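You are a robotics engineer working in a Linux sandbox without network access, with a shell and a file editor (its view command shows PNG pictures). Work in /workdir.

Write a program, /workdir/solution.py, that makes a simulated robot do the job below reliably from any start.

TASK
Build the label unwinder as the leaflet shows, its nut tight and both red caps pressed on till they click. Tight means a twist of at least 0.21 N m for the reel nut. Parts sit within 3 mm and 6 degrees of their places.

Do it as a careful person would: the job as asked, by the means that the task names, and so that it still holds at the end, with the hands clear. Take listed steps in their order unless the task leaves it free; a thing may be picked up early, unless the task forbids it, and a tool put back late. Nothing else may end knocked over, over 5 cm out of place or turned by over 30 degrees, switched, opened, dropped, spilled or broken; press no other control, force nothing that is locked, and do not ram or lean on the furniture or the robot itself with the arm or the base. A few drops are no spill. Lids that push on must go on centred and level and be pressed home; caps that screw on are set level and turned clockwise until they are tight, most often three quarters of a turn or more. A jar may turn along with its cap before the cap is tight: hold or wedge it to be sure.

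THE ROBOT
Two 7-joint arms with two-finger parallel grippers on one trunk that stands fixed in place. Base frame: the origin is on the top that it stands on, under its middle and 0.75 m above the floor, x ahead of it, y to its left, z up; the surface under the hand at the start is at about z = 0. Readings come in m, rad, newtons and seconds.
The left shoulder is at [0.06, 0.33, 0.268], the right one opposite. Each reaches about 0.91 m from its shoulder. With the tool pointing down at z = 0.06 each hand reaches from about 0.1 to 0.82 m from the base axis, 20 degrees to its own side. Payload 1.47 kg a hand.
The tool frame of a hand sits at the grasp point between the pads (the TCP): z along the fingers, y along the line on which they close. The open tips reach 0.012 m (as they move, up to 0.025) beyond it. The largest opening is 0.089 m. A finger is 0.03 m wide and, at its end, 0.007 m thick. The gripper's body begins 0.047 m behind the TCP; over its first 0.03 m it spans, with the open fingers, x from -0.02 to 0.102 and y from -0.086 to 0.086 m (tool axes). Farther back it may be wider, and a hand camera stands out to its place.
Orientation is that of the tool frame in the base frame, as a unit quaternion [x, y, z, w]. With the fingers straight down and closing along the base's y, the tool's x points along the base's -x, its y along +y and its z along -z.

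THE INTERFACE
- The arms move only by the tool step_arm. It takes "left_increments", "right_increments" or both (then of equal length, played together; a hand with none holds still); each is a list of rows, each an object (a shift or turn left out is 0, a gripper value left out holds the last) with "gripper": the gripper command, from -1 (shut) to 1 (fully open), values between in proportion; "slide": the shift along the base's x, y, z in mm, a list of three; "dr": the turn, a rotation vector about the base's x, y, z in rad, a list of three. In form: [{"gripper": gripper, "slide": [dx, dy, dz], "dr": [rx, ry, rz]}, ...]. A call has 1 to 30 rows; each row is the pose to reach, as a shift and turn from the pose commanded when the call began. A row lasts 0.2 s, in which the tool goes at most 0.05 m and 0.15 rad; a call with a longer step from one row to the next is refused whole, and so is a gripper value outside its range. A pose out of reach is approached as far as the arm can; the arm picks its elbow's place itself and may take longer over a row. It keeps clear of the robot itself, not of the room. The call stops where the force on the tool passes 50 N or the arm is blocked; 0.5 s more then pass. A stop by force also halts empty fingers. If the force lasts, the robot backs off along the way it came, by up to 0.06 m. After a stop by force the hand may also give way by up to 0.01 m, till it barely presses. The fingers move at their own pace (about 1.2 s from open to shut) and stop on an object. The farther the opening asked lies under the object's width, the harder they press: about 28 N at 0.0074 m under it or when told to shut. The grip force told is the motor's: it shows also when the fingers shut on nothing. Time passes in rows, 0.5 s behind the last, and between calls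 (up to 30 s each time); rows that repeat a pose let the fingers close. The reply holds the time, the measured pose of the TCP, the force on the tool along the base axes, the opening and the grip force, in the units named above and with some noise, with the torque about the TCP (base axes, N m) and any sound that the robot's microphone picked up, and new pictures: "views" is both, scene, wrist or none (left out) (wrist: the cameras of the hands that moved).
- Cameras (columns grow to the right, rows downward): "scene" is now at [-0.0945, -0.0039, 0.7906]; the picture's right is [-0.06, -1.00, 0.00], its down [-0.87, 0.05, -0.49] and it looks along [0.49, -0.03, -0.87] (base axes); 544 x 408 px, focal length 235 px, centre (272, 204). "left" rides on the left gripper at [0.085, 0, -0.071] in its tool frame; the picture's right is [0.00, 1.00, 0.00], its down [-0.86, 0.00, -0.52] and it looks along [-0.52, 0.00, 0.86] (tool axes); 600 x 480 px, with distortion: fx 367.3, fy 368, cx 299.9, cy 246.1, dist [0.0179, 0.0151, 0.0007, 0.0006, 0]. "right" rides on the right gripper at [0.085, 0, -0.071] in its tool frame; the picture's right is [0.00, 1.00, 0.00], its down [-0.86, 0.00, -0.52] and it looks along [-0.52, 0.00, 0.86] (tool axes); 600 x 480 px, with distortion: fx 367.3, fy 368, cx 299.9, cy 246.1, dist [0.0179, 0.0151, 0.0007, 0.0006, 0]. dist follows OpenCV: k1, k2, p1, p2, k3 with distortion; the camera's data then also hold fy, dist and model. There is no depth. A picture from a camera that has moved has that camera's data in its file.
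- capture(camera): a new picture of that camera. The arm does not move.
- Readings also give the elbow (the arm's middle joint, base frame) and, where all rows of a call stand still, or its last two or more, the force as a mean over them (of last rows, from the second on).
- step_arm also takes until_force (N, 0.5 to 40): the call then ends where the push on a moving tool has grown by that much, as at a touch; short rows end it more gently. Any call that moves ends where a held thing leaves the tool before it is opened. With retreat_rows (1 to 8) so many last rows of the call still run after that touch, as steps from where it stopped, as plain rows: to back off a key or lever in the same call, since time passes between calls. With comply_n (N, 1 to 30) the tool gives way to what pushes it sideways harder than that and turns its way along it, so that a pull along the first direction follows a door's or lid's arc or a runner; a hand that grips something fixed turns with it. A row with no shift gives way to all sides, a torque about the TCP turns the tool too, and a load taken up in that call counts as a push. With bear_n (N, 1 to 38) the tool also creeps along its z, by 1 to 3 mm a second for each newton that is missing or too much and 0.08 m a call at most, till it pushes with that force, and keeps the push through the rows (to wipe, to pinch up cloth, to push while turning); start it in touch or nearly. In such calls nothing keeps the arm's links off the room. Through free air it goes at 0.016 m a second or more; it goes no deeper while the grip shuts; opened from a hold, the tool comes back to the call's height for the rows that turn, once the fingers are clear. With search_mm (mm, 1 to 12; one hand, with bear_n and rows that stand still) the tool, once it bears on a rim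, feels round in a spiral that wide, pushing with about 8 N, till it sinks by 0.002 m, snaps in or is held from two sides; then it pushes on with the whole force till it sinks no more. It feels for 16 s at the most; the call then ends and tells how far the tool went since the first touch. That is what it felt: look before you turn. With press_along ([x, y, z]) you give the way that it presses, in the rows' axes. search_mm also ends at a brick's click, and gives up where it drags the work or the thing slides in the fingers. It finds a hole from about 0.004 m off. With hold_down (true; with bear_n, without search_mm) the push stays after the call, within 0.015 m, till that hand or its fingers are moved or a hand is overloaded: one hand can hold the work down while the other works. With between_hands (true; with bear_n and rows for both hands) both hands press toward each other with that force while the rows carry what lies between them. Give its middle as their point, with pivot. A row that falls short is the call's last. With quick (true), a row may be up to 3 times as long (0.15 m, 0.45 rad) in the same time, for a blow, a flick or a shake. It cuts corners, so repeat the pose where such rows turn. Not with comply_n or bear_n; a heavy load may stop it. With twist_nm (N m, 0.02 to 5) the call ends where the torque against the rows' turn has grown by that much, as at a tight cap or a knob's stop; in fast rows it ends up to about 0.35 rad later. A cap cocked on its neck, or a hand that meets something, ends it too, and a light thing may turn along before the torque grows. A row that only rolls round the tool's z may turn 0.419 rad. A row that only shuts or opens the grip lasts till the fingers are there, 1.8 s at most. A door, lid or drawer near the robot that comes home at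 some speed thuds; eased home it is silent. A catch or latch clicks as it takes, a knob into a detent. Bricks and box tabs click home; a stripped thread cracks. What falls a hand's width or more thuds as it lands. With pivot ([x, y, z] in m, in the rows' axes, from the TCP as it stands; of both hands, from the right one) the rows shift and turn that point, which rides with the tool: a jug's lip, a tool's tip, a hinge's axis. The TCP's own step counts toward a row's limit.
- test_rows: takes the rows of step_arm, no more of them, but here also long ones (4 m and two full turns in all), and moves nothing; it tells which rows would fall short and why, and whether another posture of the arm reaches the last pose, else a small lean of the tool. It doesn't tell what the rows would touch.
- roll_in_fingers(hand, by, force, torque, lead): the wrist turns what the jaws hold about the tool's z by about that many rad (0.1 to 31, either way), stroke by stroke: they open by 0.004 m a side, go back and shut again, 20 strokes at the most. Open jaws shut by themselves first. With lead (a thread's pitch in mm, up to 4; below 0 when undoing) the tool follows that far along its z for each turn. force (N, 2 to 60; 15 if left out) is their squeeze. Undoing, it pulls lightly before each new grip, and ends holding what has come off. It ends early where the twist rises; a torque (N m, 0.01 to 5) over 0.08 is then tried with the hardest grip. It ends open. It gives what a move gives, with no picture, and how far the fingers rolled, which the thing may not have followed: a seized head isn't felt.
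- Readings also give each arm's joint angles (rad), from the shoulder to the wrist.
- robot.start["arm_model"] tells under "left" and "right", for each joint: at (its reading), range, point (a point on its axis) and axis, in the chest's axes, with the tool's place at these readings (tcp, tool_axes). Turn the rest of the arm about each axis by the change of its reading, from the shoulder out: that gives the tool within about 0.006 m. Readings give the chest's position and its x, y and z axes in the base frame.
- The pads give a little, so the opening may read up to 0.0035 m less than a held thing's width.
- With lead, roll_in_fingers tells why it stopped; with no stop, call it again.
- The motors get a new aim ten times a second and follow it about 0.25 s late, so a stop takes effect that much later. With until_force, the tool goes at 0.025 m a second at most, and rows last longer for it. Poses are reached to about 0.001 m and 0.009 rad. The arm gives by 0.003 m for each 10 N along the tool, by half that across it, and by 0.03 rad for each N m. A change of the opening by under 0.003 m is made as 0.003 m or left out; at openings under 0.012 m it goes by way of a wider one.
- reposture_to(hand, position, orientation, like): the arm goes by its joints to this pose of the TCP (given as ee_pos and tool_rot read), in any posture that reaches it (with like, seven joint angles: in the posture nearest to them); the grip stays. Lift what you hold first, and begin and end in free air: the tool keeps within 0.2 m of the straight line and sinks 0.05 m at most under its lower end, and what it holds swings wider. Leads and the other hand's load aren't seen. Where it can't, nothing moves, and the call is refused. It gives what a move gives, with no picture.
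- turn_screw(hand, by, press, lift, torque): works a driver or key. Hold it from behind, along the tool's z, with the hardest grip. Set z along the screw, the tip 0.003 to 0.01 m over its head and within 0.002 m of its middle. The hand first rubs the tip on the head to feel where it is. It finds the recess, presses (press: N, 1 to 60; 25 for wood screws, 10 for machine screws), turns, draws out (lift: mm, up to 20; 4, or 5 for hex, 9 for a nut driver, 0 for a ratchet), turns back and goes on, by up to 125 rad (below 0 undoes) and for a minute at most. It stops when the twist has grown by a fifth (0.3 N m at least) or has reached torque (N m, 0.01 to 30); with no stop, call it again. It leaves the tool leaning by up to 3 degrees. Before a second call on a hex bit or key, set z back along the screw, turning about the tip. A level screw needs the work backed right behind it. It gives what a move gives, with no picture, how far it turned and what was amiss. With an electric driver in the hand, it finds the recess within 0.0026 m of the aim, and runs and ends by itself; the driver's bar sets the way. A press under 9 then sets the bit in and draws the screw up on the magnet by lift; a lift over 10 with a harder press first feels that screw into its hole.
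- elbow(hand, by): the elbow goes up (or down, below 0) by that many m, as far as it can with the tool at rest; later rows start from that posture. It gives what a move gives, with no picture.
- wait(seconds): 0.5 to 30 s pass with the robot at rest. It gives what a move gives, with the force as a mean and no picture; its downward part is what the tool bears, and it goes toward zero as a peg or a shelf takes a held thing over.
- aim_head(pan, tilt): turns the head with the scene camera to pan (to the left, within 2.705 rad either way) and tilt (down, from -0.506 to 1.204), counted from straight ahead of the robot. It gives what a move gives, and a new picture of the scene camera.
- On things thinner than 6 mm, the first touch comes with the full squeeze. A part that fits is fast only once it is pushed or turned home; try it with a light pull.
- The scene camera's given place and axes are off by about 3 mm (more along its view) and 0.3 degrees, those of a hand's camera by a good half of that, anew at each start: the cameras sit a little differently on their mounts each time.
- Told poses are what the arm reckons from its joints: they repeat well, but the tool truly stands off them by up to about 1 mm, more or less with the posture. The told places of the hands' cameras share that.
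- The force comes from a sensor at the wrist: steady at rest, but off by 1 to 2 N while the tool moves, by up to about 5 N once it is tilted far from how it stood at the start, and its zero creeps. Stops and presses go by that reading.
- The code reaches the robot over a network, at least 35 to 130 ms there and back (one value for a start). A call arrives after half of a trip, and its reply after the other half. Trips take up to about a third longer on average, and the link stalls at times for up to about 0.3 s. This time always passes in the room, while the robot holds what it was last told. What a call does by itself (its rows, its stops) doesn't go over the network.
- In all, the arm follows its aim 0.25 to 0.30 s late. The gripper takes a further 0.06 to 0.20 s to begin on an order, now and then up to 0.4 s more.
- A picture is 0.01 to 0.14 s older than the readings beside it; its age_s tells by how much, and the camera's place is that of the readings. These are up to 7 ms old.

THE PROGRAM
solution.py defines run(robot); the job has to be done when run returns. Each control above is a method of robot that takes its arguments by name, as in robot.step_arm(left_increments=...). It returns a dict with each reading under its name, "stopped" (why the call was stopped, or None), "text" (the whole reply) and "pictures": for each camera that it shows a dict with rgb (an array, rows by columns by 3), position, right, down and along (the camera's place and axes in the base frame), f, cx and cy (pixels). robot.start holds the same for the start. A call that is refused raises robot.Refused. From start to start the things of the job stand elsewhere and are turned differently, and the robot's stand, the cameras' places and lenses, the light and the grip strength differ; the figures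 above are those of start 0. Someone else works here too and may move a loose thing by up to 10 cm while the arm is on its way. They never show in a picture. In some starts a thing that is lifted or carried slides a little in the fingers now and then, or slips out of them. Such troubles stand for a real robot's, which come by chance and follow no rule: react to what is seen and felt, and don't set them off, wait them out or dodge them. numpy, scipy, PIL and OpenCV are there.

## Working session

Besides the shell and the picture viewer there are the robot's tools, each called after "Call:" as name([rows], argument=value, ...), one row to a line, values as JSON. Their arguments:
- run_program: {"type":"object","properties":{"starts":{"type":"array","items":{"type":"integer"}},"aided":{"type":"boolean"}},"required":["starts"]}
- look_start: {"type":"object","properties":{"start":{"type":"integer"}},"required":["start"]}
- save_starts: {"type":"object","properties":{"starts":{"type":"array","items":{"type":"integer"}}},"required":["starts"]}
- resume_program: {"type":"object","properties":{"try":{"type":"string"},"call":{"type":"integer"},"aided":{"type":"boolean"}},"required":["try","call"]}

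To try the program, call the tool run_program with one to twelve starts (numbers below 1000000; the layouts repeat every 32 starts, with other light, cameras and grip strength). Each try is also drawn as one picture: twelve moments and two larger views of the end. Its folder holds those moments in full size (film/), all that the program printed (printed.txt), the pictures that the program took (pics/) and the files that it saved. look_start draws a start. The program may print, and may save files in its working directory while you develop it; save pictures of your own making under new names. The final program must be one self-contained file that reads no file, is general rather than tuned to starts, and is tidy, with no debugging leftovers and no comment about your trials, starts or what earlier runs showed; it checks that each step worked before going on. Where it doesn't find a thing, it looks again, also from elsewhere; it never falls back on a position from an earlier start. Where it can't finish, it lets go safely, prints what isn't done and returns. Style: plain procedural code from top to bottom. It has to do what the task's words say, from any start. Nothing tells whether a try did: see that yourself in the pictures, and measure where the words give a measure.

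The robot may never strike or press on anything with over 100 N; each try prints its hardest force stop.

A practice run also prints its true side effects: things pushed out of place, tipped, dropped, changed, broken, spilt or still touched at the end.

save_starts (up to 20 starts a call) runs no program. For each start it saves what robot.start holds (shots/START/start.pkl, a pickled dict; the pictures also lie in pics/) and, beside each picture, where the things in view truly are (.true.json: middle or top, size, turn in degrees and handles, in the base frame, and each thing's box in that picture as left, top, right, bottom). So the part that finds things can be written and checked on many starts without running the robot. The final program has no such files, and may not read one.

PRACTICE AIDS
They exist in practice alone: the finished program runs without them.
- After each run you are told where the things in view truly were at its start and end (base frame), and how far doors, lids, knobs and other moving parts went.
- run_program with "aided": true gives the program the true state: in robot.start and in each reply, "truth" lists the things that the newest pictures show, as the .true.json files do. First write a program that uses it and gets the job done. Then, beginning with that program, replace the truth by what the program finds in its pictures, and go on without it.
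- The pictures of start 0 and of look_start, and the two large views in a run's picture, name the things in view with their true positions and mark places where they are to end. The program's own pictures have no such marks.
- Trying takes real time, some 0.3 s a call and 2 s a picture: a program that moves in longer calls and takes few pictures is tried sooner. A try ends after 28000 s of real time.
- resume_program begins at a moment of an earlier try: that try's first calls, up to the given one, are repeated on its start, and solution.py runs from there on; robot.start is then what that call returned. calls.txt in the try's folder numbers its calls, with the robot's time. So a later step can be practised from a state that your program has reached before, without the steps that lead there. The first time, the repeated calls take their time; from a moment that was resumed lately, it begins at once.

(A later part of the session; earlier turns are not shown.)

```bash
cd /workdir && cat src/i_work.py; cat dv.py; cat u2.py; cat dev.py
```

```text
# ---------------------------------------------------------------- taking and setting down

def holding(hand):
    load, opening = state["load"][hand], opening_of(hand)
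    return load is not None and max(0.0012, load["width"] - 0.0045) < opening < load["width"] + 0.0025


def check_hold(hand):
    if not holding(hand):
        raise Trouble(f"the {state['load'][hand]['kind']} has left the fingers")


def in_world(hand):
    """The held part in the base frame."""
    load, (tcp, frame) = state["load"][hand], pose_of(hand)
    return thing(load["kind"], tcp + frame @ load["place"], frame @ load["frame"], sure=False)


def measure_load(hand, picture):
    """Sees how the part really sits between the fingers; a plate that shows only its edge is left to the touch."""
    check_hold(hand)
    load, (tcp, frame) = state["load"][hand], picture["tool"]
    if load["kind"] == "plate" and not load["across"]:
        return
    half, tip = load["width"] / 2, tip_reach(opening_of(hand))
    fingers = [box([-0.015, low, tip - 0.06], [0.015, low + 0.01, tip]) for low in (half, -half - 0.01)]
    own = dict(picture, position=(picture["position"] - tcp) @ frame, axes=frame.T @ picture["axes"],
               clear=np.pad(np.ones(np.subtract(picture["clear"].shape, 8), np.float32), 4))
    leeway = [0.004, 0.001, 0.001, 0.005, 0.1 if load["across"] else 0.04, 0.005]
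    seen = settle(load, [own], leeway, [0.004, 0.0005, 0.003, 0, 0.1, 0], fingers)
    if seen["support"] < 0.55:
        leeway = [0.01, 0.001, 0.01, 0.005, 0.2, 0.005]
        slid = settle(load, [own], leeway, [0.01, 0.0005, 0.01, 0, 0.3, 0], fingers, count=60)
        note("slid", slid, load)
        seen = slid if slid["support"] > seen["support"] + 0.1 else seen
    note("load", seen, load)
    load.update(seen)


def let_go(hand):
    """Opens the fingers a little; the part is noted where it was left."""
    check_hold(hand)
    item = in_world(hand)
    set_opening(hand, state["load"][hand]["width"] + RELEASE)
    state["load"][hand] = None
    state["things"].append(item)
    return item


def last_look(hand, item):
    """Where a part stands, as seen from right above it just before it is taken."""
    picture = snap(hand)
    solids = covers([item], item["place"], 0.2) + within(floors([item]), item["place"], 0.1)
    seen = settle(item, [picture], [0.005, 0.005, 0.0003, 0.01, 0.01, 0.05], [0.004, 0.004, 0, 0, 0, 0.05], solids)
    note("hover", seen, item)
    if seen["support"] < (0.4 if item["kind"] == "plate" else 0.5) or length(seen["place"] - item["place"]) > 0.006:
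        item["sure"] = False
        raise Trouble(f"the {item['kind']} is not where it was")
    if right_way_round(seen, [picture], solids, 4) is not seen:
        item["sure"] = False
        raise Trouble(f"the {item['kind']} is the other way round")
    return seen["place"]


def pick_up(item, grip):
    """Takes a part as planned and lifts it clear."""
    hand, frame = use(grip["hand"]), grip["frame"]
    travel(hand, grip["joints"])
    set_opening(hand, grip["opening"])
    place = grip["place"] + (last_look(hand, item) - item["place"]) * [1, 1, 0] - grip["load"]["dig"] * UP
    for back in (0.02, 0):
        reply = glide(hand, place - back * frame[:, 2], frame, until_force=3, rest=1)
        if reply["stopped"]:
            break
    if length(pose_of(hand)[0] - place) < 0.0025:
        play(hand, [dict(gripper=-1)])
        tcp, facing = pose_of(hand)
        state["load"][hand] = dict(grip["load"], place=grip["load"]["place"] + (place - tcp) @ facing * [1, 0, 1],
                                   tries=2 if grip["direct"] else 0)
    note("grip", hand, pose_of(hand)[0] - place, opening_of(hand), reply["stopped"])
    if not holding(hand):
        state["load"][hand], item["sure"] = None, False
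        state["failed grips"].append((grip["place"], frame))
        set_opening(hand, grip["opening"])
        glide(hand, place - HOVER * frame[:, 2], frame)
        raise Trouble(f"the fingers did not get round the {item['kind']}")
    state["things"] = others([item])
    base = known("base")[0]
    post = point_of(base, entry_of((item["place"] - base["place"]) @ base["frame"])) - item["place"]
    rise = post[2] + depth_below(item["kind"], item["frame"]) + 0.01 if length(post[:2]) < 0.005 else 0
    shift(hand, max(rise, 0.025) * UP, step=0.008)
    check_hold(hand)
    shift(hand, (HOVER - 0.025) * UP, rest=1)
    measure_load(hand, snap(hand))


def set_down(hand, seat):
    """Leaves the held part on a free spot, on its foot if that can be done."""
    options = resting_places(hand, state["load"][hand], seat)
    rest = next((option for option in options[:20] if route(hand, option["joints"])), None)
    if rest is None:
        raise Trouble(f"there is no place to set the {state['load'][hand]['kind']} down")
    note("set down", rest["place"], np.degrees(rest["lean"]), rest["drop"], rest["cost"])
    travel(hand, rest["joints"])
    glide(hand, rest["place"] + 0.012 * UP, rest["frame"], until_force=3)
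    glide(hand, rest["place"] - 0.001 * UP, rest["frame"], until_force=2, step=0.002)
    let_go(hand)
    shift(hand, -HOVER * rest["frame"][:, 2], step=0.012)


def loose(kind):
    return [item for item in known(kind) if "seat" not in item]


def take(kind, seat):
    """Gets a part of this kind into a hand or, if one of them is missing, looks for that first."""
    for item in loose(kind):
        if not item["sure"] and not inspect(item):
            state["last seen"][kind] = item["place"]
    if len(known(kind)) < [name for name, _ in STEPS].count(kind):
        return search(kind, state["last seen"][kind])
    plans = [(item, grip) for item in loose(kind) for grip in [plan_grip(item, seat)] if grip]
    if not plans:
        for item in loose(kind):
            item["sure"] = False
        raise Trouble(f"there is no way to take the {kind}")
    item, grip = min(plans, key=lambda plan: plan[1]["cost"])
    note("plan", item, grip["hand"], grip["direct"], np.degrees(grip["load"]["slant"]), grip["load"]["place"], grip["opening"], grip["cost"])
    pick_up(item, grip)


# ---------------------------------------------------------------- fitting

def line_up(hand, seat):
    """Finds, by one picture of both, the pose in which the held part just meets its spindle, pin or slot."""
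    load = state["load"][hand]
    plan = next((plan for plan in fittings(hand, load, seat) if route(hand, plan["joints"])), None)
    if plan is None:
        load["tries"] = 0
        raise Trouble(f"the {hand} hand cannot bring the {load['kind']} to its place")
    travel(hand, plan["joints"])
    picture = snap(hand)
    measure_load(hand, picture)
    base = sight_base(picture)
    note("base", base, known("base")[0])
    if base["support"] < 0.45:
        find_base(hand)
        raise Trouble("the base is not where it was")
    frame = upright(load, plan["yaw"] + wrap(bearing(base["frame"][:, 0]) - bearing(known("base")[0]["frame"][:, 0])))
    move_base(base["place"], base["frame"])
    return point_of(base, entry_of(seat)) + depth_below(load["kind"], np.eye(3)) * UP - frame @ load["place"], frame


def lower(hand, aim, frame):
    """Lowers the tool slowly to the aim or till it meets something. Gives the height that is left."""
    left = pose_of(hand)[0][2] - aim[2]
    for short in np.append(np.arange(left - 0.027, 0.002, -0.027), 0):
        if left > 0 and glide(hand, aim + short * UP, frame, until_force=3.5, step=0.001)["stopped"]:
            break
    check_hold(hand)
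    return pose_of(hand)[0][2] - aim[2]


def slide_on(hand, seat):
    """Lowers the held part onto its spindle or pin or into the slot, feeling for the way wherever it catches."""
    entry, frame = line_up(hand, seat)
    load = state["load"][hand]
    end = entry[2] - entry_of(seat)[2] - depth_below(load["kind"], np.eye(3)) + release_height(load, seat) - 0.001
    glide(hand, entry + 0.015 * UP, frame, until_force=6)
    glide(hand, entry + 0.003 * UP, frame, until_force=6, step=0.003)
    aim, before, searches = np.append(entry[:2], end), np.inf, 0
    while searches < 3:
        left = lower(hand, aim, frame)
        note("left", left, (pose_of(hand)[0] - entry) @ frame, state["reading"][hand + "_force"])
        if left < 0.0035:
            return
        if left < before - 0.001:
            play(hand, [{}] * 4, bear_n=5, comply_n=1, press_along=[0, 0, -1])
        else:
            at_entry = pose_of(hand)[0][2] > entry[2] - 0.005
            reply = play(hand, [{}] * 3, bear_n=6, search_mm=4 if at_entry else 2, press_along=[0, 0, -1])
            note("search", (pose_of(hand)[0] - entry) @ frame, str(reply["stopped"])[28:])
            searches += 1
        aim, before = np.append(pose_of(hand)[0][:2], end), left
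    if pose_of(hand)[0][2] > end + (0.008 if load["kind"] == "plate" else 0.0035):
        shift(hand, (entry[2] + 0.015 - pose_of(hand)[0][2]) * UP, step=0.004)
        raise Trouble(f"the {load['kind']} did not go on")


def tighten(hand, nut):
    """Screws the nut down until the twist is well above what tight asks for. Tells whether it got so far."""
    frame = hand_frame(bearing(pose_of(hand)[1][:, 0]))
    place = nut["place"] - frame @ holds("nut", True)[0]["place"]
    set_opening(hand, GRIPS["nut"][0] + RELEASE)
    glide(hand, place * [1, 1, 0] + pose_of(hand)[0] * UP, frame, until_force=3, step=0.01)
    glide(hand, place, frame, until_force=3, step=0.004)
    for turns in (3, 3, 2, 1):
        reply = command("roll_in_fingers", hand=hand, by=2 * np.pi * turns, force=20, torque=0.32, lead=1.25)
        note("roll", pose_of(hand)[0] - place, reply["fingers rolled"], reply["stopped"], reply.get("heard"))
        if reply["stopped"]:
            break
    return "torque asked" in str(reply["stopped"])


def press_cap(hand, cap):
    """Presses the cap home with the shut fingertips, harder and harder. Tells whether it has clicked."""
    frame = hand_frame(bearing(pose_of(hand)[1][:, 0]))
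    place = cap["place"] + (0.012 + tip_reach(0)) * UP
    shift(hand, (place[2] + 0.001 - pose_of(hand)[0][2]) * UP, step=0.01, until_force=6)
    play(hand, [dict(gripper=-1)])
    glide(hand, place, frame)
    shift(hand, -0.01 * UP, until_force=3, step=0.001)
    for force in (15, 26, 38, 38):
        if not state["clicked"]:
            play(hand, [{}] * 8, bear_n=force)
            note("press", force, pose_of(hand)[0], state["reading"].get(hand + "_mean force"))
    shift(hand, 0.015 * UP, step=0.005)
    return state["clicked"]


def sight_on_post(item, seat, pictures):
    """Notes where on its post the pictures show a part; gives its height over the seat, or None if it isn't there."""
    base = known("base")[0]
    item.update(place=point_of(base, seat), frame=base["frame"])
    sightings = [sight_base(picture) for picture in pictures]
    base = max(sightings, key=lambda sighting: sighting["support"])
    if base["support"] < 0.45:
        return None
    move_base(base["place"], base["frame"])
    solids = covers([item], item["place"], 0.2)
    room = entry_of(seat)[2] + depth_below(item["kind"], np.eye(3)) - seat[2]
    tries = [settle(dict(item, place=point_of(base, seat + height * UP), frame=base["frame"]), pictures,
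                    [0.001, 0.001, 0.004, 0.03, 0.03, 0.03], [0.001, 0.001, 0.004, 0, 0, 0], solids, count=6)
             for height in np.arange(0, room, 0.006)]
    seen = max(tries, key=lambda sighting: sighting["support"])
    miss = (seen["place"] - base["place"]) @ base["frame"] - seat
    note("confirm", seen["support"], base["support"], miss, np.degrees(bearing(base["frame"][:, 0])))
    if seen["support"] < 0.45 or length(miss[:2]) > 0.003:
        return None
    item.update(place=point_of(known("base")[0], seat + miss * UP), frame=known("base")[0]["frame"], sure=True)
    return miss[2]


def seated(hand, item, seat):
    """Draws the hand back and sees whether the part is down on its seat, from more sides if there is doubt."""
    shift(hand, (0.165 - pose_of(hand)[0][2]) * UP, step=0.02, rest=1)
    over = joints_of(hand)
    height = sight_on_post(item, seat, [snap(hand)])
    if height is None or abs(height) > 0.0018:
        height = sight_on_post(item, seat, views(hand, point_of(known("base")[0], seat), CLOSE_VIEW, 2, [item]))
        travel(hand, over)
    if height is None:
        raise Trouble(f"the {item['kind']} is not on its post")
    return height < 0.0025


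def fit_part(hand, seat):
    """Puts the held part in its place and makes it fast."""
    kind, state["clicked"] = state["load"][hand]["kind"], False
    slide_on(hand, seat + dict(nut=0.007, cap=0.002).get(kind, 0) * UP)
    item = let_go(hand)
    fasten = dict(nut=tighten, cap=press_cap).get(kind)
    for _ in range(3 if fasten else 1):
        fast = fasten is None or fasten(hand, item)
        if seated(hand, item, seat) and fast:
            item["seat"] = seat
            return
    if fasten:
        raise Failure(f"the {kind} is on its post but does not get fast")
    raise Trouble(f"the {kind} is stuck above its seat")


# ---------------------------------------------------------------- the job

STEPS = ([(kind, np.append(SPINDLE[:2], height)) for kind, height in
          (("bush", 0.022), ("disc", 0.0385), ("roll", 0.052), ("disc", 0.0835), ("nut", 0.102))]
         + [(kind, np.append(pin[:2], height)) for kind, height in (("roller", 0.0435), ("cap", 0.080)) for pin in PINS]
         + [("plate", np.append(SLOT[:2], 0.046))])


def carrier():
    """The hand that holds a part, if any. A part that has slipped out of a hand is noted as astray."""
    for hand in HANDS:
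        if holding(hand):
            return hand
        if state["load"][hand]:
            state["last seen"][state["load"][hand]["kind"]] = in_world(hand)["place"]
            state["load"][hand] = None
    return None


def do_step(kind, seat):
    """Takes a part and fits it. One that is held badly is set down first and gripped anew."""
    mishaps = 0
    for _ in range(30):
        hand = carrier()
        try:
            if hand is None:
                take(kind, seat)
            elif state["load"][hand]["tries"] > 0:
                state["load"][hand]["tries"] -= 1
                return fit_part(hand, seat)
            else:
                set_down(hand, seat)
        except Trouble as trouble:
            print(f"Trying again: {trouble}.")
            mishaps += 1
            if mishaps == 9:
                break
    raise Failure(f"the {kind} could not be fitted")


def clear_hands(seat):
    """Sets down what a hand still holds and folds the arms away."""
    try:
        if carrier():
            set_down(carrier(), seat)
        for hand in HANDS:
            park(hand)
    except Trouble as trouble:
        print(f"The hands stay where they are: {trouble}.")


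def run(robot):
    state.update({"robot": robot, "reading": robot.start, "arm_model": robot.start["arm_model"],
                  "chest": np.array(robot.start["chest position"]), "things": [], "load": dict.fromkeys(HANDS),
                  "mount": {}, "table colour": {}, "active": "right", "failed grips": [], "last seen": {},
                  "shunned": {hand: [] for hand in HANDS}, "clicked": False})
    waiting = list(STEPS)
    try:
        survey()
        while waiting:
            do_step(*waiting[0])
            waiting.pop(0)
        print("The unwinder is built.")
    except (Trouble, Failure) as cause:
        print(f"Stopped: {cause}. Not fitted: {', '.join(kind for kind, _ in waiting)}.")
    clear_hands((waiting or STEPS)[0][1])
import glob,pickle,cv2,numpy as np,os,sys
for f in sorted(glob.glob('/workdir/src/[a-y]_*.py')): exec(compile(open(f).read(),f,'exec'))
np.set_printoptions(precision=4,suppress=True,linewidth=200)
def load(run):
    d=glob.glob(f'/workdir/runs/{run}*')[0] if not os.path.exists(str(run)) else run
    log=pickle.load(open(d+'/log.pkl','rb'))
    for n,k,r in log:
        for p in r.get('pictures',{}).values(): p['rgb']=cv2.imdecode(p['rgb'],1)[:,:,::-1].copy()
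    return log
def raws(log): return [(c,p) for n,k,r in log for c,p in r.get('pictures',{}).items()]
def gam(im,g=.7): return (255*(im[:,:,::-1]/255.)**g).astype('u1').copy()
def grid(ims,cols,out='a.png'):
    H=max(i.shape[0] for i in ims);W=max(i.shape[1] for i in ims)
    ims=[cv2.copyMakeBorder(i,0,H-i.shape[0],0,W-i.shape[1],0) for i in ims]
    while len(ims)%cols: ims.append(ims[0]*0)
    cv2.imwrite('/workdir/'+out,np.vstack([np.hstack(ims[i:i+cols]) for i in range(0,len(ims),cols)]))
def rawproj(p,X):
    d=np.array(X)-p['position']; x=np.stack([d@p['right'],d@p['down'],d@p['along']],-1)
    K=np.array([[p['f'],0,p['cx']],[0,p.get('fy',p['f']),p['cy']],[0,0,1]])
    return cv2.projectPoints(x.reshape(-1,3),np.zeros(3),np.zeros(3),K,np.array(p.get('dist',[0.]*5),float))[0][:,0]
def rawray(p,uv):
    K=np.array([[p['f'],0,p['cx']],[0,p.get('fy',p['f']),p['cy']],[0,0,1]])
    x=cv2.undistortPoints(np.array([[uv]],float),K,np.array(p.get('dist',[0.]*5),float))[0,0]
    return np.array(p['position']),unit(x[0]*np.array(p['right'])+x[1]*np.array(p['down'])+p['along'])
def tri(obs):
    A=0;b=0
    for p,uv in obs:
        o,d=rawray(p,uv);M=np.eye(3)-np.outer(d,d);A=A+M;b=b+M@o
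    X=np.linalg.solve(A,b); return X,[np.round(rawproj(p,X)[0]-uv,1) for p,uv in obs]
DATA=sorted(glob.glob('/workdir/runs/00[89]_start*'))
DATA=[d for d in DATA if os.path.exists(d+'/tags.pkl')]
def dataset(d):
    log=load(d); tags,th=pickle.load(open(d+'/tags.pkl','rb')); P=raws(log)[3:]
    state.update(reading=log[0][2],arm_model=log[0][2]['arm_model'],chest=np.array([0,0,.268]),things=th,load=dict(left=None,right=None))
    return [(t if t!='scene' else ('scene',None),c,p) for t,(c,p) in zip(tags,P)],th
def crop(p,X,r,z):
    u=rawproj(p,[X])[0]; return cv2.resize(cv2.getRectSubPix(gam(p['rgb']),(2*r,2*r),(float(u[0]),float(u[1]))),None,fx=z,fy=z,interpolation=cv2.INTER_CUBIC)
def developed(d,M=None):
    """-> list of (tag,picture), truth things; sets state"""
    log=load(d); tags,th=pickle.load(open(d+'/tags.pkl','rb'))
    state.clear(); state.update({'arm_model':log[0][2]['arm_model'],'chest':np.array([0,0,.268]),'things':[],'load':dict(left=None,right=None),'mount':M or {},'table colour':{}})
    out=[]
    for n,k,r in log[1:]:
        if 'left_ee_pos' in r: state['reading']=r
        for c,p in r.get('pictures',{}).items():
            t=tags[len(out)]; out.append((t if t!='scene' else ('scene',None),develop(c,p)))
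    return out,th
def draw(p,items,z=1,at=None,r=60,col=(0,255,255),occ=()):
    im=gam(p['rgb']); o=np.zeros(2)
    if at is not None:
        u=project(p,np.array(at))[0].round(); o=u-r; im=cv2.getRectSubPix(im,(2*r+1,2*r+1),(float(u[0]),float(u[1])))
    im=cv2.resize(im,None,fx=z,fy=z,interpolation=cv2.INTER_CUBIC)
    for it in items:
        X,_,_,_,seen=match_edges(it['kind'],it['place'][None],it['frame'][None],p,2,occ)
        for u in project(p,X[seen])[0]:
            v=((u-o+.5)*z-.5).round().astype(int)
            if 0<=v[0]<im.shape[1] and 0<=v[1]<im.shape[0]: im[v[1]:v[1]+1+(z>2.5),v[0]:v[0]+1+(z>2.5)]=col
    return im
def note(*a): pass
def restore(run, call, tag=None, log=None):
    """state as at the last note at or before this call"""
    d=sorted(glob.glob(f'/workdir/runs/{run}*'))[0]
    log=log or load(d); S=[s for s in pickle.load(open(d+'/states.pkl','rb')) if s[0]<=call and (tag is None or s[1]==tag)]
    state.clear(); state['shunned']=dict(left=[],right=[]); state.update(pickle.loads(S[-1][2]))
    first=next(i for i,(n,k,r) in enumerate(log) if n=='capture')
    def rd(i): return next(log[j][2] for j in range(i,-1,-1) if 'left_ee_pos' in log[j][2])
    def pic(i):
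        keep=state.get('reading'); state['reading']=rd(i); (c,p),=log[i][2]['pictures'].items(); q=develop(c,p); state['reading']=keep; return q
    state['reading']=rd(call); state['pictures']=[pic(first)]
    return log,pic
from dv import *
import time
log,pic=restore('020_start63',220)
state['things']=[t for t in others(known('plate')) if 'seat' not in t]
it=[t for t in known('nut')][0]; base=known('base')[0]; gb=known('guide board')[0]
def T(tag,kind,place,frame):
    it.update(kind=kind,place=np.array(place),frame=frame); seat=dict(STEPS)[kind]; t0=time.time()
    g=plan_grip(it,seat)
    if g:
        l=g['load']; r=None if g['direct'] else resting_places(g['hand'],l,seat,[it])[0]
        print(tag,kind,g['hand'],f"c{g['cost']:.1f} across {l['across']} slant {np.degrees(l['slant']):.0f} picklean {np.degrees(np.arcsin(g['frame'][2,0])):.0f} {l['place']*1000}",r and f"rest {r['place']} lean {np.degrees(r['lean']):.0f} drop {r['drop']*1000:.1f} c{r['cost']:.1f}",f"{time.time()-t0:.0f}s",flush=True)
    else: print(tag,kind,'NONE',f"{time.time()-t0:.0f}s",flush=True)
D=frame_along([0.001,0,-1])
for k in ('nut','cap'):
    T('down on base',k,[.2924,-.1832,.024],D); T('down',k,[.25,-.3,depth_below(k,D)+.002*(k=='cap')],D)
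T('down','roll',[.25,-.3,.021],D)
for k,r in (('cap',.008),('roller',.01),('nut',.0138),('roll',.028),('bush',.016)):
    T('lying',k,[.25,-.3,r],frame_along([1,1,0]))
    T('lying along base',k,point_of(base,[-.05,.0655+r,r]),frame_along(base['frame'][:,0]))
    T('lying along base',k,point_of(base,[.08,-.0655-r,r]),frame_along(base['frame'][:,0]))
for y in (0,1,2):
    T('flat','plate',[.25,-.3,.0017],turn(y*UP)@turn([0,np.pi/2,0]))
T('side','plate',[.25,-.3,.0217],turn([np.pi/2,0,0]))
T('lean','plate',[.25,-.3,.011],turn([0,1.15,0])@turn([np.pi/2,0,0]))
T('up','plate',[.25,-.3,.03],np.eye(3))
T('near mast','bush',[.01,-.166,.006],np.eye(3))


# ================= DEV
import pickle, time, traceback
np.set_printoptions(precision=1, suppress=True, linewidth=200)
LOG = []; NOTES = []; T0 = time.time(); _print = print
def print(*a):
    NOTES.append(f"{len(LOG)-1} " + ' '.join(map(str, a)))
    if not str(a[0]).startswith("Trying"): _print(*a)
def _fmt(x, ref=None):
    if isinstance(x, dict):
        s = f"{x['kind']} {x['place']*1000} ax{x['frame'][:,2].round(2).tolist()} s={x.get('support',0):.2f}"
        return s
    if isinstance(x, (np.ndarray,)): return str(x*1000)
    if isinstance(x, (float, np.floating)): return f"{x:.4g}"
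    if isinstance(x, str): return x[:70]
    return str(x)
def note(*a):
    if len(a) == 3 and isinstance(a[1], dict) and isinstance(a[2], dict):
        s = f"{a[0]} {a[1]['kind']} s={a[1].get('support',0):.2f} d={(a[1]['place']-a[2]['place'])*1000} rot={np.degrees(turn_between(a[2]['frame'],a[1]['frame']))}"
    else: s = ' '.join(_fmt(x) for x in a)
    NOTES.append(f"{len(LOG)-1} {s}")
    STATES.append((len(LOG)-1, a[0], pickle.dumps({k: v for k, v in state.items() if k not in ('robot', 'pictures', 'reading')})))
STATES = []
class Spy:
    def __init__(s, robot):
        s._r = robot; s.start = robot.start; s.Refused = robot.Refused; LOG.append(('start', {}, s._slim(robot.start)))
    def _slim(s, r):
        r = dict(r); r['pictures'] = {k: {**v, 'rgb': cv2.imencode('.jpg', v['rgb'][:, :, ::-1], [cv2.IMWRITE_JPEG_QUALITY, 97, cv2.IMWRITE_JPEG_SAMPLING_FACTOR, cv2.IMWRITE_JPEG_SAMPLING_FACTOR_444])[1]} for k, v in r.get('pictures', {}).items()}
        return r
    def __getattr__(s, n):
        def f(**k):
            r = getattr(s._r, n)(**k); LOG.append((n, k, s._slim(r)))
            if r.get('heard'): NOTES.append(f"{len(LOG)-1} HEARD {r['heard']}")
            return r
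        return f
_run = run
def run(robot):
    try: _run(Spy(robot))
    except Exception: NOTES.append(traceback.format_exc()); raise
    finally:
        NOTES.append(f"real {time.time()-T0:.0f}s cpu {time.process_time():.0f}s")
        pickle.dump(LOG, open('log.pkl', 'wb')); pickle.dump(STATES, open('states.pkl', 'wb')); open('notes.txt', 'w').write('\n'.join(NOTES) + '\n')
```

```bash
cd /workdir && cat src/e_see.py src/f_find.py
```

```text
# ---------------------------------------------------------------- pictures and their colours

def project(picture, points):
    """The pixels at which points show, and their depths."""
    local = (points - picture["position"]) @ picture["axes"]
    depth = np.maximum(local[..., 2], 0.005)
    return local[..., :2] / depth[..., None] * picture["f"] + picture["centre"], depth


def rays(picture, stride):
    """The direction of sight for every so many pixels."""
    rows, columns = picture["clear"].shape
    pixels = np.stack(np.meshgrid(np.arange(stride // 2, columns, stride), np.arange(stride // 2, rows, stride)), -1)
    flat = (pixels - picture["centre"]) / picture["f"]
    return np.concatenate([flat, np.ones_like(flat[..., :1])], -1) @ picture["axes"].T


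def on_table(picture, stride):
    sight = rays(picture, stride)
    return picture["position"] - sight * picture["position"][2] / np.minimum(sight[..., 2:], -0.05)


def sample(image, pixels):
    flat = pixels.reshape(-1, pixels.shape[-2], 2).astype(np.float32)
    values = np.concatenate([cv2.remap(image, flat[i:i + 30000], None, cv2.INTER_LINEAR)
                             for i in range(0, len(flat), 30000)])
    return values.reshape(pixels.shape[:-1] + image.shape[2:])


def mount(picture):
    """Sets the camera's place from the told one and what is known of its mount."""
    picture["position"] = picture["told"] + picture["axes"] @ state["mount"].get(picture["camera"], np.zeros(3))


def table_colour(picture, chroma):
    """The table's colour as this camera shows it; all other colours are judged against it."""
    ground = on_table(picture, 4)
    values = chroma[2::4, 2::4][(picture["clear"][2::4, 2::4] > 0) & (length(ground - [0.3, -0.05, 0]) < 0.45)]
    colour = state["table colour"].get(picture["camera"])
    if colour is None:
        counts, reds, blues = np.histogram2d(*values.T, 50, [(-0.3, 0.1), (-0.2, 0.2)])
        peak = np.unravel_index(cv2.GaussianBlur(counts, (0, 0), 1.2).argmax(), counts.shape)
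        colour = state["table colour"][picture["camera"]] = np.array([reds[peak[0]], blues[peak[1]]]) + 0.004
    for _ in range(3):
        close = values[length(values - colour) < 0.03]
        colour = (close.sum(0) + 300 * colour) / (len(close) + 300)
    return colour


def develop(camera, raw):
    """Makes a camera's picture ready for measuring: no distortion, the hand masked, colours balanced."""
    rgb = raw["rgb"].astype(np.float32)
    lens = np.array([[raw["f"], 0, raw["cx"]], [0, raw.get("fy", raw["f"]), raw["cy"]], [0, 0, 1]])
    plain = np.array([[raw["f"], 0, raw["cx"]], [0, raw["f"], raw["cy"]], [0, 0, 1]])
    maps = cv2.initUndistortRectifyMap(lens, np.array(raw.get("dist", np.zeros(5)), float), None, plain,
                                       rgb.shape[1::-1], cv2.CV_32FC1)
    rgb = cv2.remap(rgb, *maps, cv2.INTER_CUBIC, borderMode=cv2.BORDER_REPLICATE).clip(0, 255)
    axes = Rotation.from_matrix(np.column_stack([raw["right"], raw["down"], raw["along"]])).as_matrix()
    picture = dict(camera=camera, told=np.array(raw["position"]), axes=axes, f=raw["f"], lens=plain, maps={},
                   centre=plain[:2, 2], rgb=cv2.GaussianBlur(rgb, (0, 0), 0.7), clear=np.zeros(rgb.shape[:2], np.float32))
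    mount(picture)
    picture["clear"][4:-4, 4:-4] = 1
    if camera in HANDS:
        tcp, frame = pose_of(camera)
        picture["tool"] = (tcp, frame)
        balls = hand_balls(opening_of(camera))
        balls = balls[balls[:, 2] > -0.06]
        for pixel, depth, radius in zip(*project(picture, tcp + balls[:, :3] @ frame.T), balls[:, 3]):
            cv2.circle(picture["clear"], pixel.round().astype(int).tolist(),
                       int((radius + 0.003) / depth * picture["f"]), 0, -1)
        if state["load"][camera]:
            pixels = project(picture, tcp + load_balls(state["load"][camera])[:, :3] @ frame.T)[0]
            hull = cv2.convexHull(pixels.round().astype(np.int32))
            cv2.fillConvexPoly(picture["clear"], hull, 0)
            cv2.polylines(picture["clear"], [hull], True, 0, 16)
    logs = np.log(cv2.GaussianBlur(rgb, (0, 0), 1.3 if camera in HANDS else 0.7) + 4)
    chroma = logs[..., [0, 2]] - logs[..., [1]]
    picture.update(light=logs.mean(2), chroma=(chroma - table_colour(picture, chroma)).astype(np.float32))
    return picture


def ramp(values, low, high):
    return np.clip((values - low) / (high - low), 0, 1)


def likeness(picture, material):
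    """For each pixel, from 0 to 1, how much it looks like the material."""
    if material not in picture["maps"]:
        red, blue = picture["chroma"][..., 0], picture["chroma"][..., 1]

        def near(red_there, blue_there, radius):
            return ramp(np.hypot(red - red_there, blue - blue_there), 1.8 * radius, radius)

        if material == "table":
            value = near(0, 0, 0.03)
        elif material == "wood":
            value = near(0.25, -0.29, 0.08)
        elif material == "grey":
            value = near(0.035, 0.075, 0.032)
        elif material == "white":
            glare = ramp(picture["rgb"].min(2), 215, 235) * ramp(picture["rgb"][..., 0], 240, 250)
            value = np.max([near(0.07, -0.025, 0.02), near(0.09, -0.055, 0.038), near(0.13, -0.13, 0.038), glare], 0)
        elif material == "red":
            value = ramp(red, 0.38, 0.58) * ramp(blue + 0.6 * red, -0.1, 0.05)
        elif material == "teal":
            value = ramp(red, -0.08, -0.2)
        elif material == "brass":
            value = ramp(blue, -0.42, -0.58) * ramp(red + 0.5 * blue, 0.2, 0.1)
        elif material == "edge":
            steps = length(cv2.morphologyEx(np.log(picture["rgb"] + 20), cv2.MORPH_GRADIENT, np.ones((5, 5), np.uint8)))
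            value = ramp(cv2.GaussianBlur(steps - np.median(steps), (0, 0), 1.2), 0.02, 0.16)
        elif material == "shade":
            value = -picture["light"]
        else:
            size = 2 * int(0.022 * picture["f"] / picture["position"][2]) + 1
            darker = cv2.morphologyEx(picture["light"], cv2.MORPH_BLACKHAT, np.ones((size, size), np.uint8))
            value = np.maximum(ramp(darker, 0.15, 0.35) * near(0.07, 0.03, 0.11), near(0.08, 0.04, 0.022))
        picture["maps"][material] = value.astype(np.float32)
    return picture["maps"][material]


def open_view(picture, solids):
    """The pixels that show neither the hand nor one of the solids."""
    covered = hidden(picture["position"], on_table(picture, 4), solids, -0.004)
    return picture["clear"] * cv2.resize((~covered).astype(np.float32), picture["clear"].shape[::-1])


# ---------------------------------------------------------------- rough search by colour

def layers(pictures, masks, material, corner, size, step, heights):
    """For level planes over the table: how much each spot looks like the material, as a mean of the pictures."""
    total, weight = np.zeros((2, len(heights), size, size), np.float32)
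    for picture, mask in zip(pictures, masks):
        both = np.dstack([likeness(picture, material) * mask, mask])
        for i, height in enumerate(heights):
            plane = np.column_stack([[0, step, 0], [step, 0, 0], corner + height * UP - picture["position"]])
            warped = cv2.warpPerspective(both, picture["lens"] @ picture["axes"].T @ plane, (size, size),
                                         flags=cv2.INTER_LINEAR | cv2.WARP_INVERSE_MAP)
            total[i] += warped[..., 0]
            weight[i] += warped[..., 1]
    return (total + 0.002) / (weight + 0.01)


def sweep(pictures, masks, marks, poses, middle, radius, step):
    """Slides a pattern over the table within `radius` of the middle, once for each pose (height, frame).

    The marks are groups (material, points, weight). Gives the places tried and a score for each pose and place."""
    reach = max(length(points).max() for _, points, _ in marks)
    rim, span = int(reach / step) + 2, 2 * int(radius / step) + 1
    corner = (middle - step * (rim + span // 2)) * [1, 1, 0]
    scores = np.zeros((len(poses), span, span), np.float32)
    for material, points, weight in marks:
        cells = np.round(np.array([points @ frame.T + height * UP for height, frame in poses]) / step).astype(int)
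        levels, index = np.unique(cells[..., 2], return_inverse=True)
        volume = layers(pictures, masks, material, corner, span + 2 * rim, step, levels * step) * (weight / len(points))
        for score, spots, planes in zip(scores, cells + rim, index.reshape(len(poses), -1)):
            for (x, y, _), plane in zip(spots, planes):
                score += volume[plane, x:x + span, y:y + span]
    grid = np.stack(np.meshgrid(np.arange(span), np.arange(span), [0], indexing="ij"), -1)[:, :, 0]
    return corner + step * (grid + [rim, rim, 0]), scores


# ---------------------------------------------------------------- exact fit by edges

@functools.cache
def sharp_edges(kind):
    """Points on the rims and edges of a shape, with the direction of the edge at each."""
    points, tangents = [], []
    for solid in SHAPES[kind] + OPENINGS.get(kind, []):
        half = solid["half"]
        sides = (-1, 1) if half[2] else (0,)
        if solid["round"]:
            angles = np.linspace(0, 2 * np.pi, 16 if half[0] < 0.006 else 48, endpoint=False)
            edges = [(heading(angles) + side * UP, heading(angles + np.pi / 2)) for side in sides]
        else:
            edges = []
            for axis in np.flatnonzero(half):
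                along = np.eye(3)[axis]
                shares = np.linspace(-1, 1, 26 if half[axis] > 0.018 else 6)[1:-1, None]
                corners = {tuple([x, y, z] * (1 - along)) for x in (-1, 1) for y in (-1, 1) for z in sides}
                edges += [(corner + shares * along, np.tile(along, (len(shares), 1))) for corner in sorted(corners)]
        points += [solid["centre"] + (line * half) @ solid["frame"].T for line, _ in edges]
        tangents += [direction @ solid["frame"].T for _, direction in edges]
    return np.vstack(points), np.vstack(tangents)


def visible_edges(kind, eyes):
    """For each eye, given in the shape's axes: edge points, their directions, and which of them it sees."""
    points, tangents = ([np.broadcast_to(values, (len(eyes),) + values.shape)] for values in sharp_edges(kind))
    for solid in SHAPES[kind]:
        if solid["round"]:
            radius, _, half = solid["half"]
            towards = eyes - solid["centre"]
            spread = np.arccos(np.minimum(1, radius / length(towards[:, :2])))
            levels = np.linspace(-half, half, 18 if half > 0.012 else 7 if half > 0.003 else 3)[1:-1, None] * UP
            for side in (-1, 1):
                points.append(solid["centre"] + radius * heading(bearing(towards) + side * spread)[:, None] + levels)
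                tangents.append(np.broadcast_to(UP, points[-1].shape))
    points = np.concatenate(points, 1)
    return points, np.concatenate(tangents, 1), ~hidden(eyes[:, None], points, SHAPES[kind])


def match_edges(kind, places, frames, picture, reach, occluders):
    """Looks, for each pose, across every visible edge for the nearest clear step in the picture.

    Gives the edge points, how each one's pixel moves with it, its distance from the step (px),
    the step's strength from 0 to 1, and which points could be judged at all."""
    eye = picture["position"]
    points, tangents, seen = visible_edges(kind, apply(np.swapaxes(frames, 1, 2), eye - places))
    points = places[:, None] + points @ np.swapaxes(frames, 1, 2)
    pixels, depth = project(picture, points)
    seen &= sample(picture["clear"], pixels) > 0.99
    seen[seen] = ~hidden(eye, points[seen], occluders)
    gradient, miss, strength = np.zeros(points.shape), np.zeros(seen.shape), np.zeros(seen.shape)
    if seen.any():
        along = unit(project(picture, points + 0.0005 * tangents @ np.swapaxes(frames, 1, 2))[0] - pixels)[seen]
        across, pixels = along[:, ::-1] * [1, -1], pixels[seen]
        pace = max(1, reach / 5)
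        offsets = pace * np.arange(-np.ceil(reach / pace) - 2, np.ceil(reach / pace) + 3)
        line = pixels[:, None] + offsets[:, None] * across[:, None]
        profile = sum(sample(picture["rgb"], line + aside * along[:, None]) for aside in (-1.2, 0, 1.2)) / 3
        steps = length(profile[:, 2:] - profile[:, :-2]) / (profile.mean((1, 2))[:, None] + 25)
        before, here, after = steps[:, :-2], steps[:, 1:-1], steps[:, 2:]
        clear = ((here >= before) & (here > after)) * here ** 2 / (here ** 2 + (0.07 * pace ** 2) ** 2)
        best = np.arange(len(here)), (clear * np.exp(-(offsets[2:-2] / reach) ** 2)).argmax(1)
        bend = np.minimum(before[best] - 2 * here[best] + after[best], -1e-6)
        miss[seen] = offsets[2:-2][best[1]] + pace * np.clip(0.5 * (before[best] - after[best]) / bend, -0.5, 0.5)
        strength[seen] = clear[best]
        inward = -np.sum(across * (pixels - picture["centre"]), 1, keepdims=True)
        gradient[seen] = np.hstack([picture["f"] * across, inward]) @ picture["axes"].T / depth[seen, None]
    return points, gradient, miss, strength, seen


def fit(kind, places, frames, pictures, leeway, occluders, reaches, nudges=0.0, enough=0.14):
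    """Draws each pose, from a start that is nudged off it, onto the edges in the pictures.

    Leeway and nudges are six numbers: a shift and a turn. Each picture may be off by a little of its own.
    Gives the new places and frames and, from 0 to 1, how well the pictures bear out each pose;
    that takes at least the share `enough` of its edges in view."""
    places, first = np.reshape(places, (-1, 3)), np.reshape(frames, (-1, 3, 3))
    stiffness = 3 / np.square(list(leeway) + [0.0005] * 3 * len(pictures))
    change = np.zeros((len(places), len(stiffness)))
    change[:, :6] = nudges
    for reach in reaches:
        frames = turn(change[:, 3:6]) @ first
        normal, pull = np.tile(np.diag(stiffness), (len(places), 1, 1)), -stiffness * change
        found = tried = 0
        for i, picture in enumerate(pictures):
            own = slice(6 + 3 * i, 9 + 3 * i)
            middles = places + change[:, :3] + change[:, own]
            points, gradient, miss, strength, seen = match_edges(kind, middles, frames, picture, reach, occluders)
            rows = np.zeros(seen.shape + stiffness.shape)
            rows[..., :3] = rows[..., own] = gradient
            rows[..., 3:6] = np.cross(points - middles[:, None], gradient)
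            weighted = np.swapaxes(rows * (strength / (1 + (miss / max(0.7, reach / 2)) ** 2))[..., None], 1, 2)
            normal += weighted @ rows
            pull += apply(weighted, miss)
            found, tried = found + np.sum(strength * np.exp(-(miss / 1.2) ** 2), 1), tried + seen.sum(1)
        change += np.linalg.solve(normal, pull[..., None])[..., 0]
    shifts = change[:, :3] + change[:, 6:].reshape(len(places), -1, 3).mean(1)
    return places + shifts, turn(change[:, 3:6]) @ first, found / np.maximum(tried, enough * seen.shape[1])


def scatter(spread, count):
    """Nudges of up to `spread`; the first is none."""
    return np.random.default_rng(0).uniform(-1, 1, (count, 6)) * spread * (np.arange(count) > 0)[:, None]


def settle(item, pictures, leeway, spread, occluders, turns=(0,), count=12):
    """Fits a thing from many starts round its supposed pose, and gives it with the pose that suits best."""
    frames = np.repeat(item["frame"] @ turn(np.outer(turns, UP)), count, 0)
    places, frames, support = fit(item["kind"], [item["place"]] * len(frames), frames, pictures, leeway, occluders,
                                  (8, 6, 4, 3, 2, 1.5, 1.5, 1.5), np.tile(scatter(spread, count), (len(turns), 1)))
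    best = support.argmax()
    return dict(item, place=places[best], frame=frames[best], support=float(support[best]))


# ---------------------------------------------------------------- finding the fixtures

def outline(half_x, half_y, height):
    """Points along a level rectangle."""
    share = np.linspace(-1, 1, 9)[:-1]
    corners = np.concatenate([np.column_stack([share, -np.ones(8)]), np.column_stack([np.ones(8), share])])
    return np.column_stack([np.vstack([corners, -corners]) * [half_x, half_y], np.full(32, height)])


def fixture_marks(kind):
    """What colours to expect in and round the leaflet, a board or the base."""
    if kind == "leaflet":
        def sheet(across, up):
            return np.array([[a, u, 0] for a in across for u in up]) @ SHAPES[kind][0]["frame"].T + 0.0055 * UP
        along = np.linspace(-0.2, 0.2, 15)
        border = np.vstack([sheet(along, [0.007]), sheet([-0.203, 0.203], np.linspace(0.02, 0.3, 10))])
        beside = np.vstack([sheet(along, [0]) - [0, 0.009, 0], sheet([-0.218, 0.218], [0.005, 0.02, 0.035, 0.05])])
        return [("white", border, 1), ("white", sheet(along, [0.08, 0.16, 0.24]), 0.5), ("table", beside, 1)]
    half_x, half_y, half_z = SHAPES[kind][0]["half"]
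    top = SHAPES[kind][0]["centre"][2] + half_z
    inside = np.vstack([outline(half_x - 0.007, half_y - 0.007, top), outline(half_x / 2, half_y / 2, top)])
    around = outline(half_x + 0.010, half_y + 0.010, 0.0)
    if kind == "base":
        return [("grey", inside, 1), ("teal", inside, any("seat" in disc for disc in known("disc"))), ("table", around, 0.5)]
    return [("wood", inside, 1), ("teal", inside, 1.2 if kind == "reel board" else -1),
            ("table", inside, -1), ("table", around, 0.6)]


def rough_fixture(kind, pictures, middle, radius, solids):
    """The best place and turn for the leaflet, a board or the base, by colour alone."""
    masks = [open_view(picture, solids) for picture in pictures]
    poses = [(0.0, turn(yaw * UP)) for yaw in np.radians(np.arange(-180 if kind == "leaflet" else 0, 180, 3))]
    places, scores = sweep(pictures, masks, fixture_marks(kind), poses, middle, radius, 0.004)
    best = np.unravel_index(scores.argmax(), scores.shape)
    return thing(kind, places[best[1:]], poses[best[0]][1], support=float(scores[best]))


def exact_fixture(item, pictures, solids):
    """Refines a roughly known fixture, whichever way round it lies."""
    turns = np.pi * np.array({"leaflet": [0], "guide board": [0, 0.5, 1, 1.5]}.get(item["kind"], [0, 1]))
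    return settle(item, pictures, [0.02, 0.02, 0.004, 0.004, 0.004, 0.1], [0.005, 0.005, 0.003, 0, 0, 0.02], solids, turns)


def calibrate(hand, pictures, sightings):
    """Finds how far the hand's camera sits off its told place, from where the base shows from several sides."""
    rows = [np.hstack([np.eye(3)[:, :2], -picture["axes"]]) for picture in pictures] + [0.1 * np.eye(5)[2:]]
    seen = [item["place"] - picture["position"] + picture["told"] for item, picture in zip(sightings, pictures)]
    solution = np.linalg.lstsq(np.vstack(rows), np.concatenate(seen + [np.zeros(3)]), rcond=None)[0]
    state["mount"][hand] = solution[2:]
    for picture in pictures:
        mount(picture)
    return np.append(solution[:2], 0)


# ---------------------------------------------------------------- finding the parts

# The plate is a mirror without a colour of its own, and is known by its edges.
MATERIALS = dict(bush="brass", disc="teal", roll="white", nut="black", roller="white", cap="red", plate="edge",
                 base="black")
LIKE_ENDS = ("bush", "roller", "plate")
RING = heading(np.arange(24) * np.pi / 12)
# What tells a part's ends apart, the cap's bore and the roll's stripe: a material, points that show it,
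# points beside them that don't, the way that they face, and the least difference between the two.
END_MARKS = dict(cap=("shade", 0.001 * RING - 0.008 * UP, 0.005 * RING - 0.008 * UP, -UP, 0.17),
                 roll=("teal", 0.028 * RING + 0.0145 * UP, 0.028 * RING, RING, 0.0))


def depth_below(kind, frames):
    """How far a part reaches below its middle when it is turned so."""
    return -(frames[..., 2, :] @ skin(kind).T).min(-1)


def rest_frames(kind):
    """Ways in which a part may stand, lean or lie; the first is upright."""
    if kind == "plate":
        return np.array([turn(yaw * UP) @ turn([0, np.radians(tilt), 0]) @ turn([edgewise, 0, 0])
                         for edgewise in (0, np.pi / 2) for tilt in (0, 40, 65, 90)[:3 if edgewise else 4]
                         for yaw in np.radians(np.arange(0, 360 if tilt % 90 else 180, 10))])
    rings = [(0, 1), (22, 8), (46, 10), (70, 14), (90, 16)]
    rings += dict(nut=[(120, 10), (150, 6), (180, 1)], disc=[(153, 10), (180, 1)]).get(kind, [])
    return frame_along([np.sin(tilt) * heading(yaw) + np.cos(tilt) * UP for degrees, count in rings
                        for tilt in [np.radians(degrees)] for yaw in np.arange(count) * 2 * np.pi / count])


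def widest(kind):
    return max(SHAPES[kind], key=lambda solid: solid["half"][0])


def part_marks(kind):
    """Points within the part, which show its colour, and points round it, which don't."""
    solid = widest(kind)
    _, radius, half = solid["half"]
    if kind == "plate":
        rim = np.roll(outline(radius, half, 0), 1, 1)
        return [("edge", rim, 1), ("edge", np.vstack([0.65 * rim[::2], 1.35 * rim[::2]]), -0.7)]
    ring = heading(np.arange(10) * np.pi / 5)
    levels = np.linspace(-1, 1, 2 + int(half / 0.008)) * max(half - 0.002, 0)
    inside = np.vstack([solid["centre"] + (radius - 0.002) * ring + level * UP for level in levels])
    around = np.vstack([solid["centre"] + (radius + 0.008) * ring + level * UP for level in levels[[0, -1]]])
    return [(MATERIALS[kind], inside, 1), (MATERIALS[kind], around, -0.7)]


def colour_match(kind, places, frames, pictures, masks):
    """How well the part's colour fills each pose in the pictures, from 0 to 1."""
    material, inside, _ = part_marks(kind)[0]
    total = weight = 0
    for picture, mask in zip(pictures, masks):
        pixels = project(picture, places[:, None] + inside @ np.swapaxes(frames, 1, 2))[0]
        total = total + sample(likeness(picture, material) * mask, pixels).sum(1)
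        weight = weight + sample(mask, pixels).sum(1)
    return total / np.maximum(weight, 0.8 * len(inside))


def best_pose(kind, places, frames, pictures, masks, solids, beds):
    """Fits a part from all these starts, then again from round the best of them."""
    nudges = 0.0
    for spread, reaches in ((0, (12, 9, 7, 5, 3, 2)), (1, (9, 7, 5, 4, 3, 2, 1.5)), (0.5, (6, 4, 3, 2, 1.5, 1.5))):
        if spread:
            places, frames = np.tile(places[:4], (12, 1)), np.tile(frames[:4], (12, 1, 1))
            nudges = scatter(spread * np.repeat([0.004, 0.3], 3), len(places))
        places, frames, support = fit(kind, places, frames, pictures, [0.01, 0.01, 0.004, 0.5, 0.5, 0.5],
                                      solids, reaches, nudges, 0.6)
        support *= 0.4 + 0.6 * ramp(colour_match(kind, places, frames, pictures, masks), 0.1, 0.7)
        room = distance_to(places[:, None] + skin(kind) @ np.swapaxes(frames, 1, 2), beds + solids).min(1)
        support *= ramp(room, -0.007, -0.002) * (1 - 0.25 * ramp(room, 0.002, 0.005)) * (0.97 + 0.03 * frames[:, 2, 2])
        order = np.argsort(-support)
        places, frames = places[order], frames[order]
        if support.max() > 0.8:
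            break
    return thing(kind, places[0], frames[0], support=float(support.max()))


def find_part(kind, pictures, middle, radius, skip=()):
    """The likeliest pose of a further such part within `radius` of the middle, with its support from 0 to 1."""
    alike = [solid for item in others(skip) for solid in body(item)[item["kind"] == "base":]
             if item["kind"] == "leaflet" or MATERIALS.get(item["kind"]) == MATERIALS[kind]]
    solids, beds = covers(skip, middle, radius + 0.15), within(floors(skip), middle, 1.5 * radius + 0.1)
    masks = [open_view(picture, solids if kind == "plate" else TRUNK + alike) for picture in pictures]
    frames = rest_frames(kind)
    depths, scores = depth_below(kind, frames), 0.0
    for level in BOARD_TOP * np.unique(np.round([top_of(solid) / BOARD_TOP for solid in beds])):
        places, layer = sweep(pictures, masks, part_marks(kind), list(zip(level + depths, frames)), middle, radius, 0.003)
        heights = ground(places, skip)
        scores = np.where(np.abs(heights - level) <= BOARD_TOP / 2, layer, scores)
    places, scores = (places + heights[..., None] * UP).reshape(-1, 3), scores.reshape(len(frames), -1)
    promise, best = scores.max(0), thing(kind, middle, np.eye(3), support=0.0)
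    for _ in range(6):
        if best["support"] > 0.68 or promise.max() < max(0.12, 0.4 * scores.max()):
            break
        apart = length((places - places[promise.argmax()])[:, :2])
        near = np.flatnonzero(apart < 0.012)
        marks = scores[:, near].max(1)
        chosen = np.union1d(np.argsort(-marks)[:min(60, np.sum(marks > marks.max() - 0.3))], [0])
        starts = places[near[scores[chosen][:, near].argmax(1)]] + depths[chosen, None] * UP
        best = max(best, best_pose(kind, starts, frames[chosen], pictures, masks, solids, beds),
                   key=lambda item: item["support"])
        promise[apart < 0.02] = 0
    return at_rest(right_way_round(best, pictures, solids), skip)


def right_way_round(item, pictures, solids, doubt=0.7):
    """Turns a part end for end if the pictures show its mark at the other end."""
    if item["kind"] not in END_MARKS:
        return item
    material, marked, plain, normals, least = END_MARKS[item["kind"]]
    flipped = dict(item, place=point_of(item, 2 * widest(item["kind"])["centre"]),
                   frame=item["frame"] @ turn([np.pi, 0, 0]))

    def evidence(pose):
        spots, total = pose["place"] + np.array([marked, plain]) @ pose["frame"].T, 0.0
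        for picture in pictures:
            pixels, eye = project(picture, spots)[0], picture["position"]
            facing = np.sum(unit(eye - spots[0]) * (normals @ pose["frame"].T), 1)
            weights = ramp(facing, 0.15, 0.5) * sample(picture["clear"], pixels)[0] * ~hidden(eye, spots[0], solids)
            shown = sample(likeness(picture, material), pixels)
            total += weights @ (shown[0] - shown[1] - least)
        return total

    note("ends", item["kind"], evidence(item), evidence(flipped))
    return flipped if evidence(flipped) > evidence(item) + doubt else item


def at_rest(item, skip):
    """Tidies a part's pose: a part with like ends has its axis upward, and one that is all but level rests so."""
    kind, place, frame = item["kind"], item["place"], item["frame"]
    if kind in LIKE_ENDS and frame[2, 2] < 0:
        frame = frame @ turn([np.pi, 0, 0])
    for axis in frame.T[0 if kind == "plate" else 2:]:
        if abs(axis[2]) > np.cos(0.04):
            frame = turn(np.cross(axis, UP) * np.sign(axis[2])) @ frame
            height = ground(place, skip) + depth_below(kind, frame)
            place = np.append(place[:2], height if abs(height - place[2]) < 0.0035 else place[2])
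    return dict(item, place=place, frame=frame if kind == "plate" else frame_along(frame[:, 2]))
```

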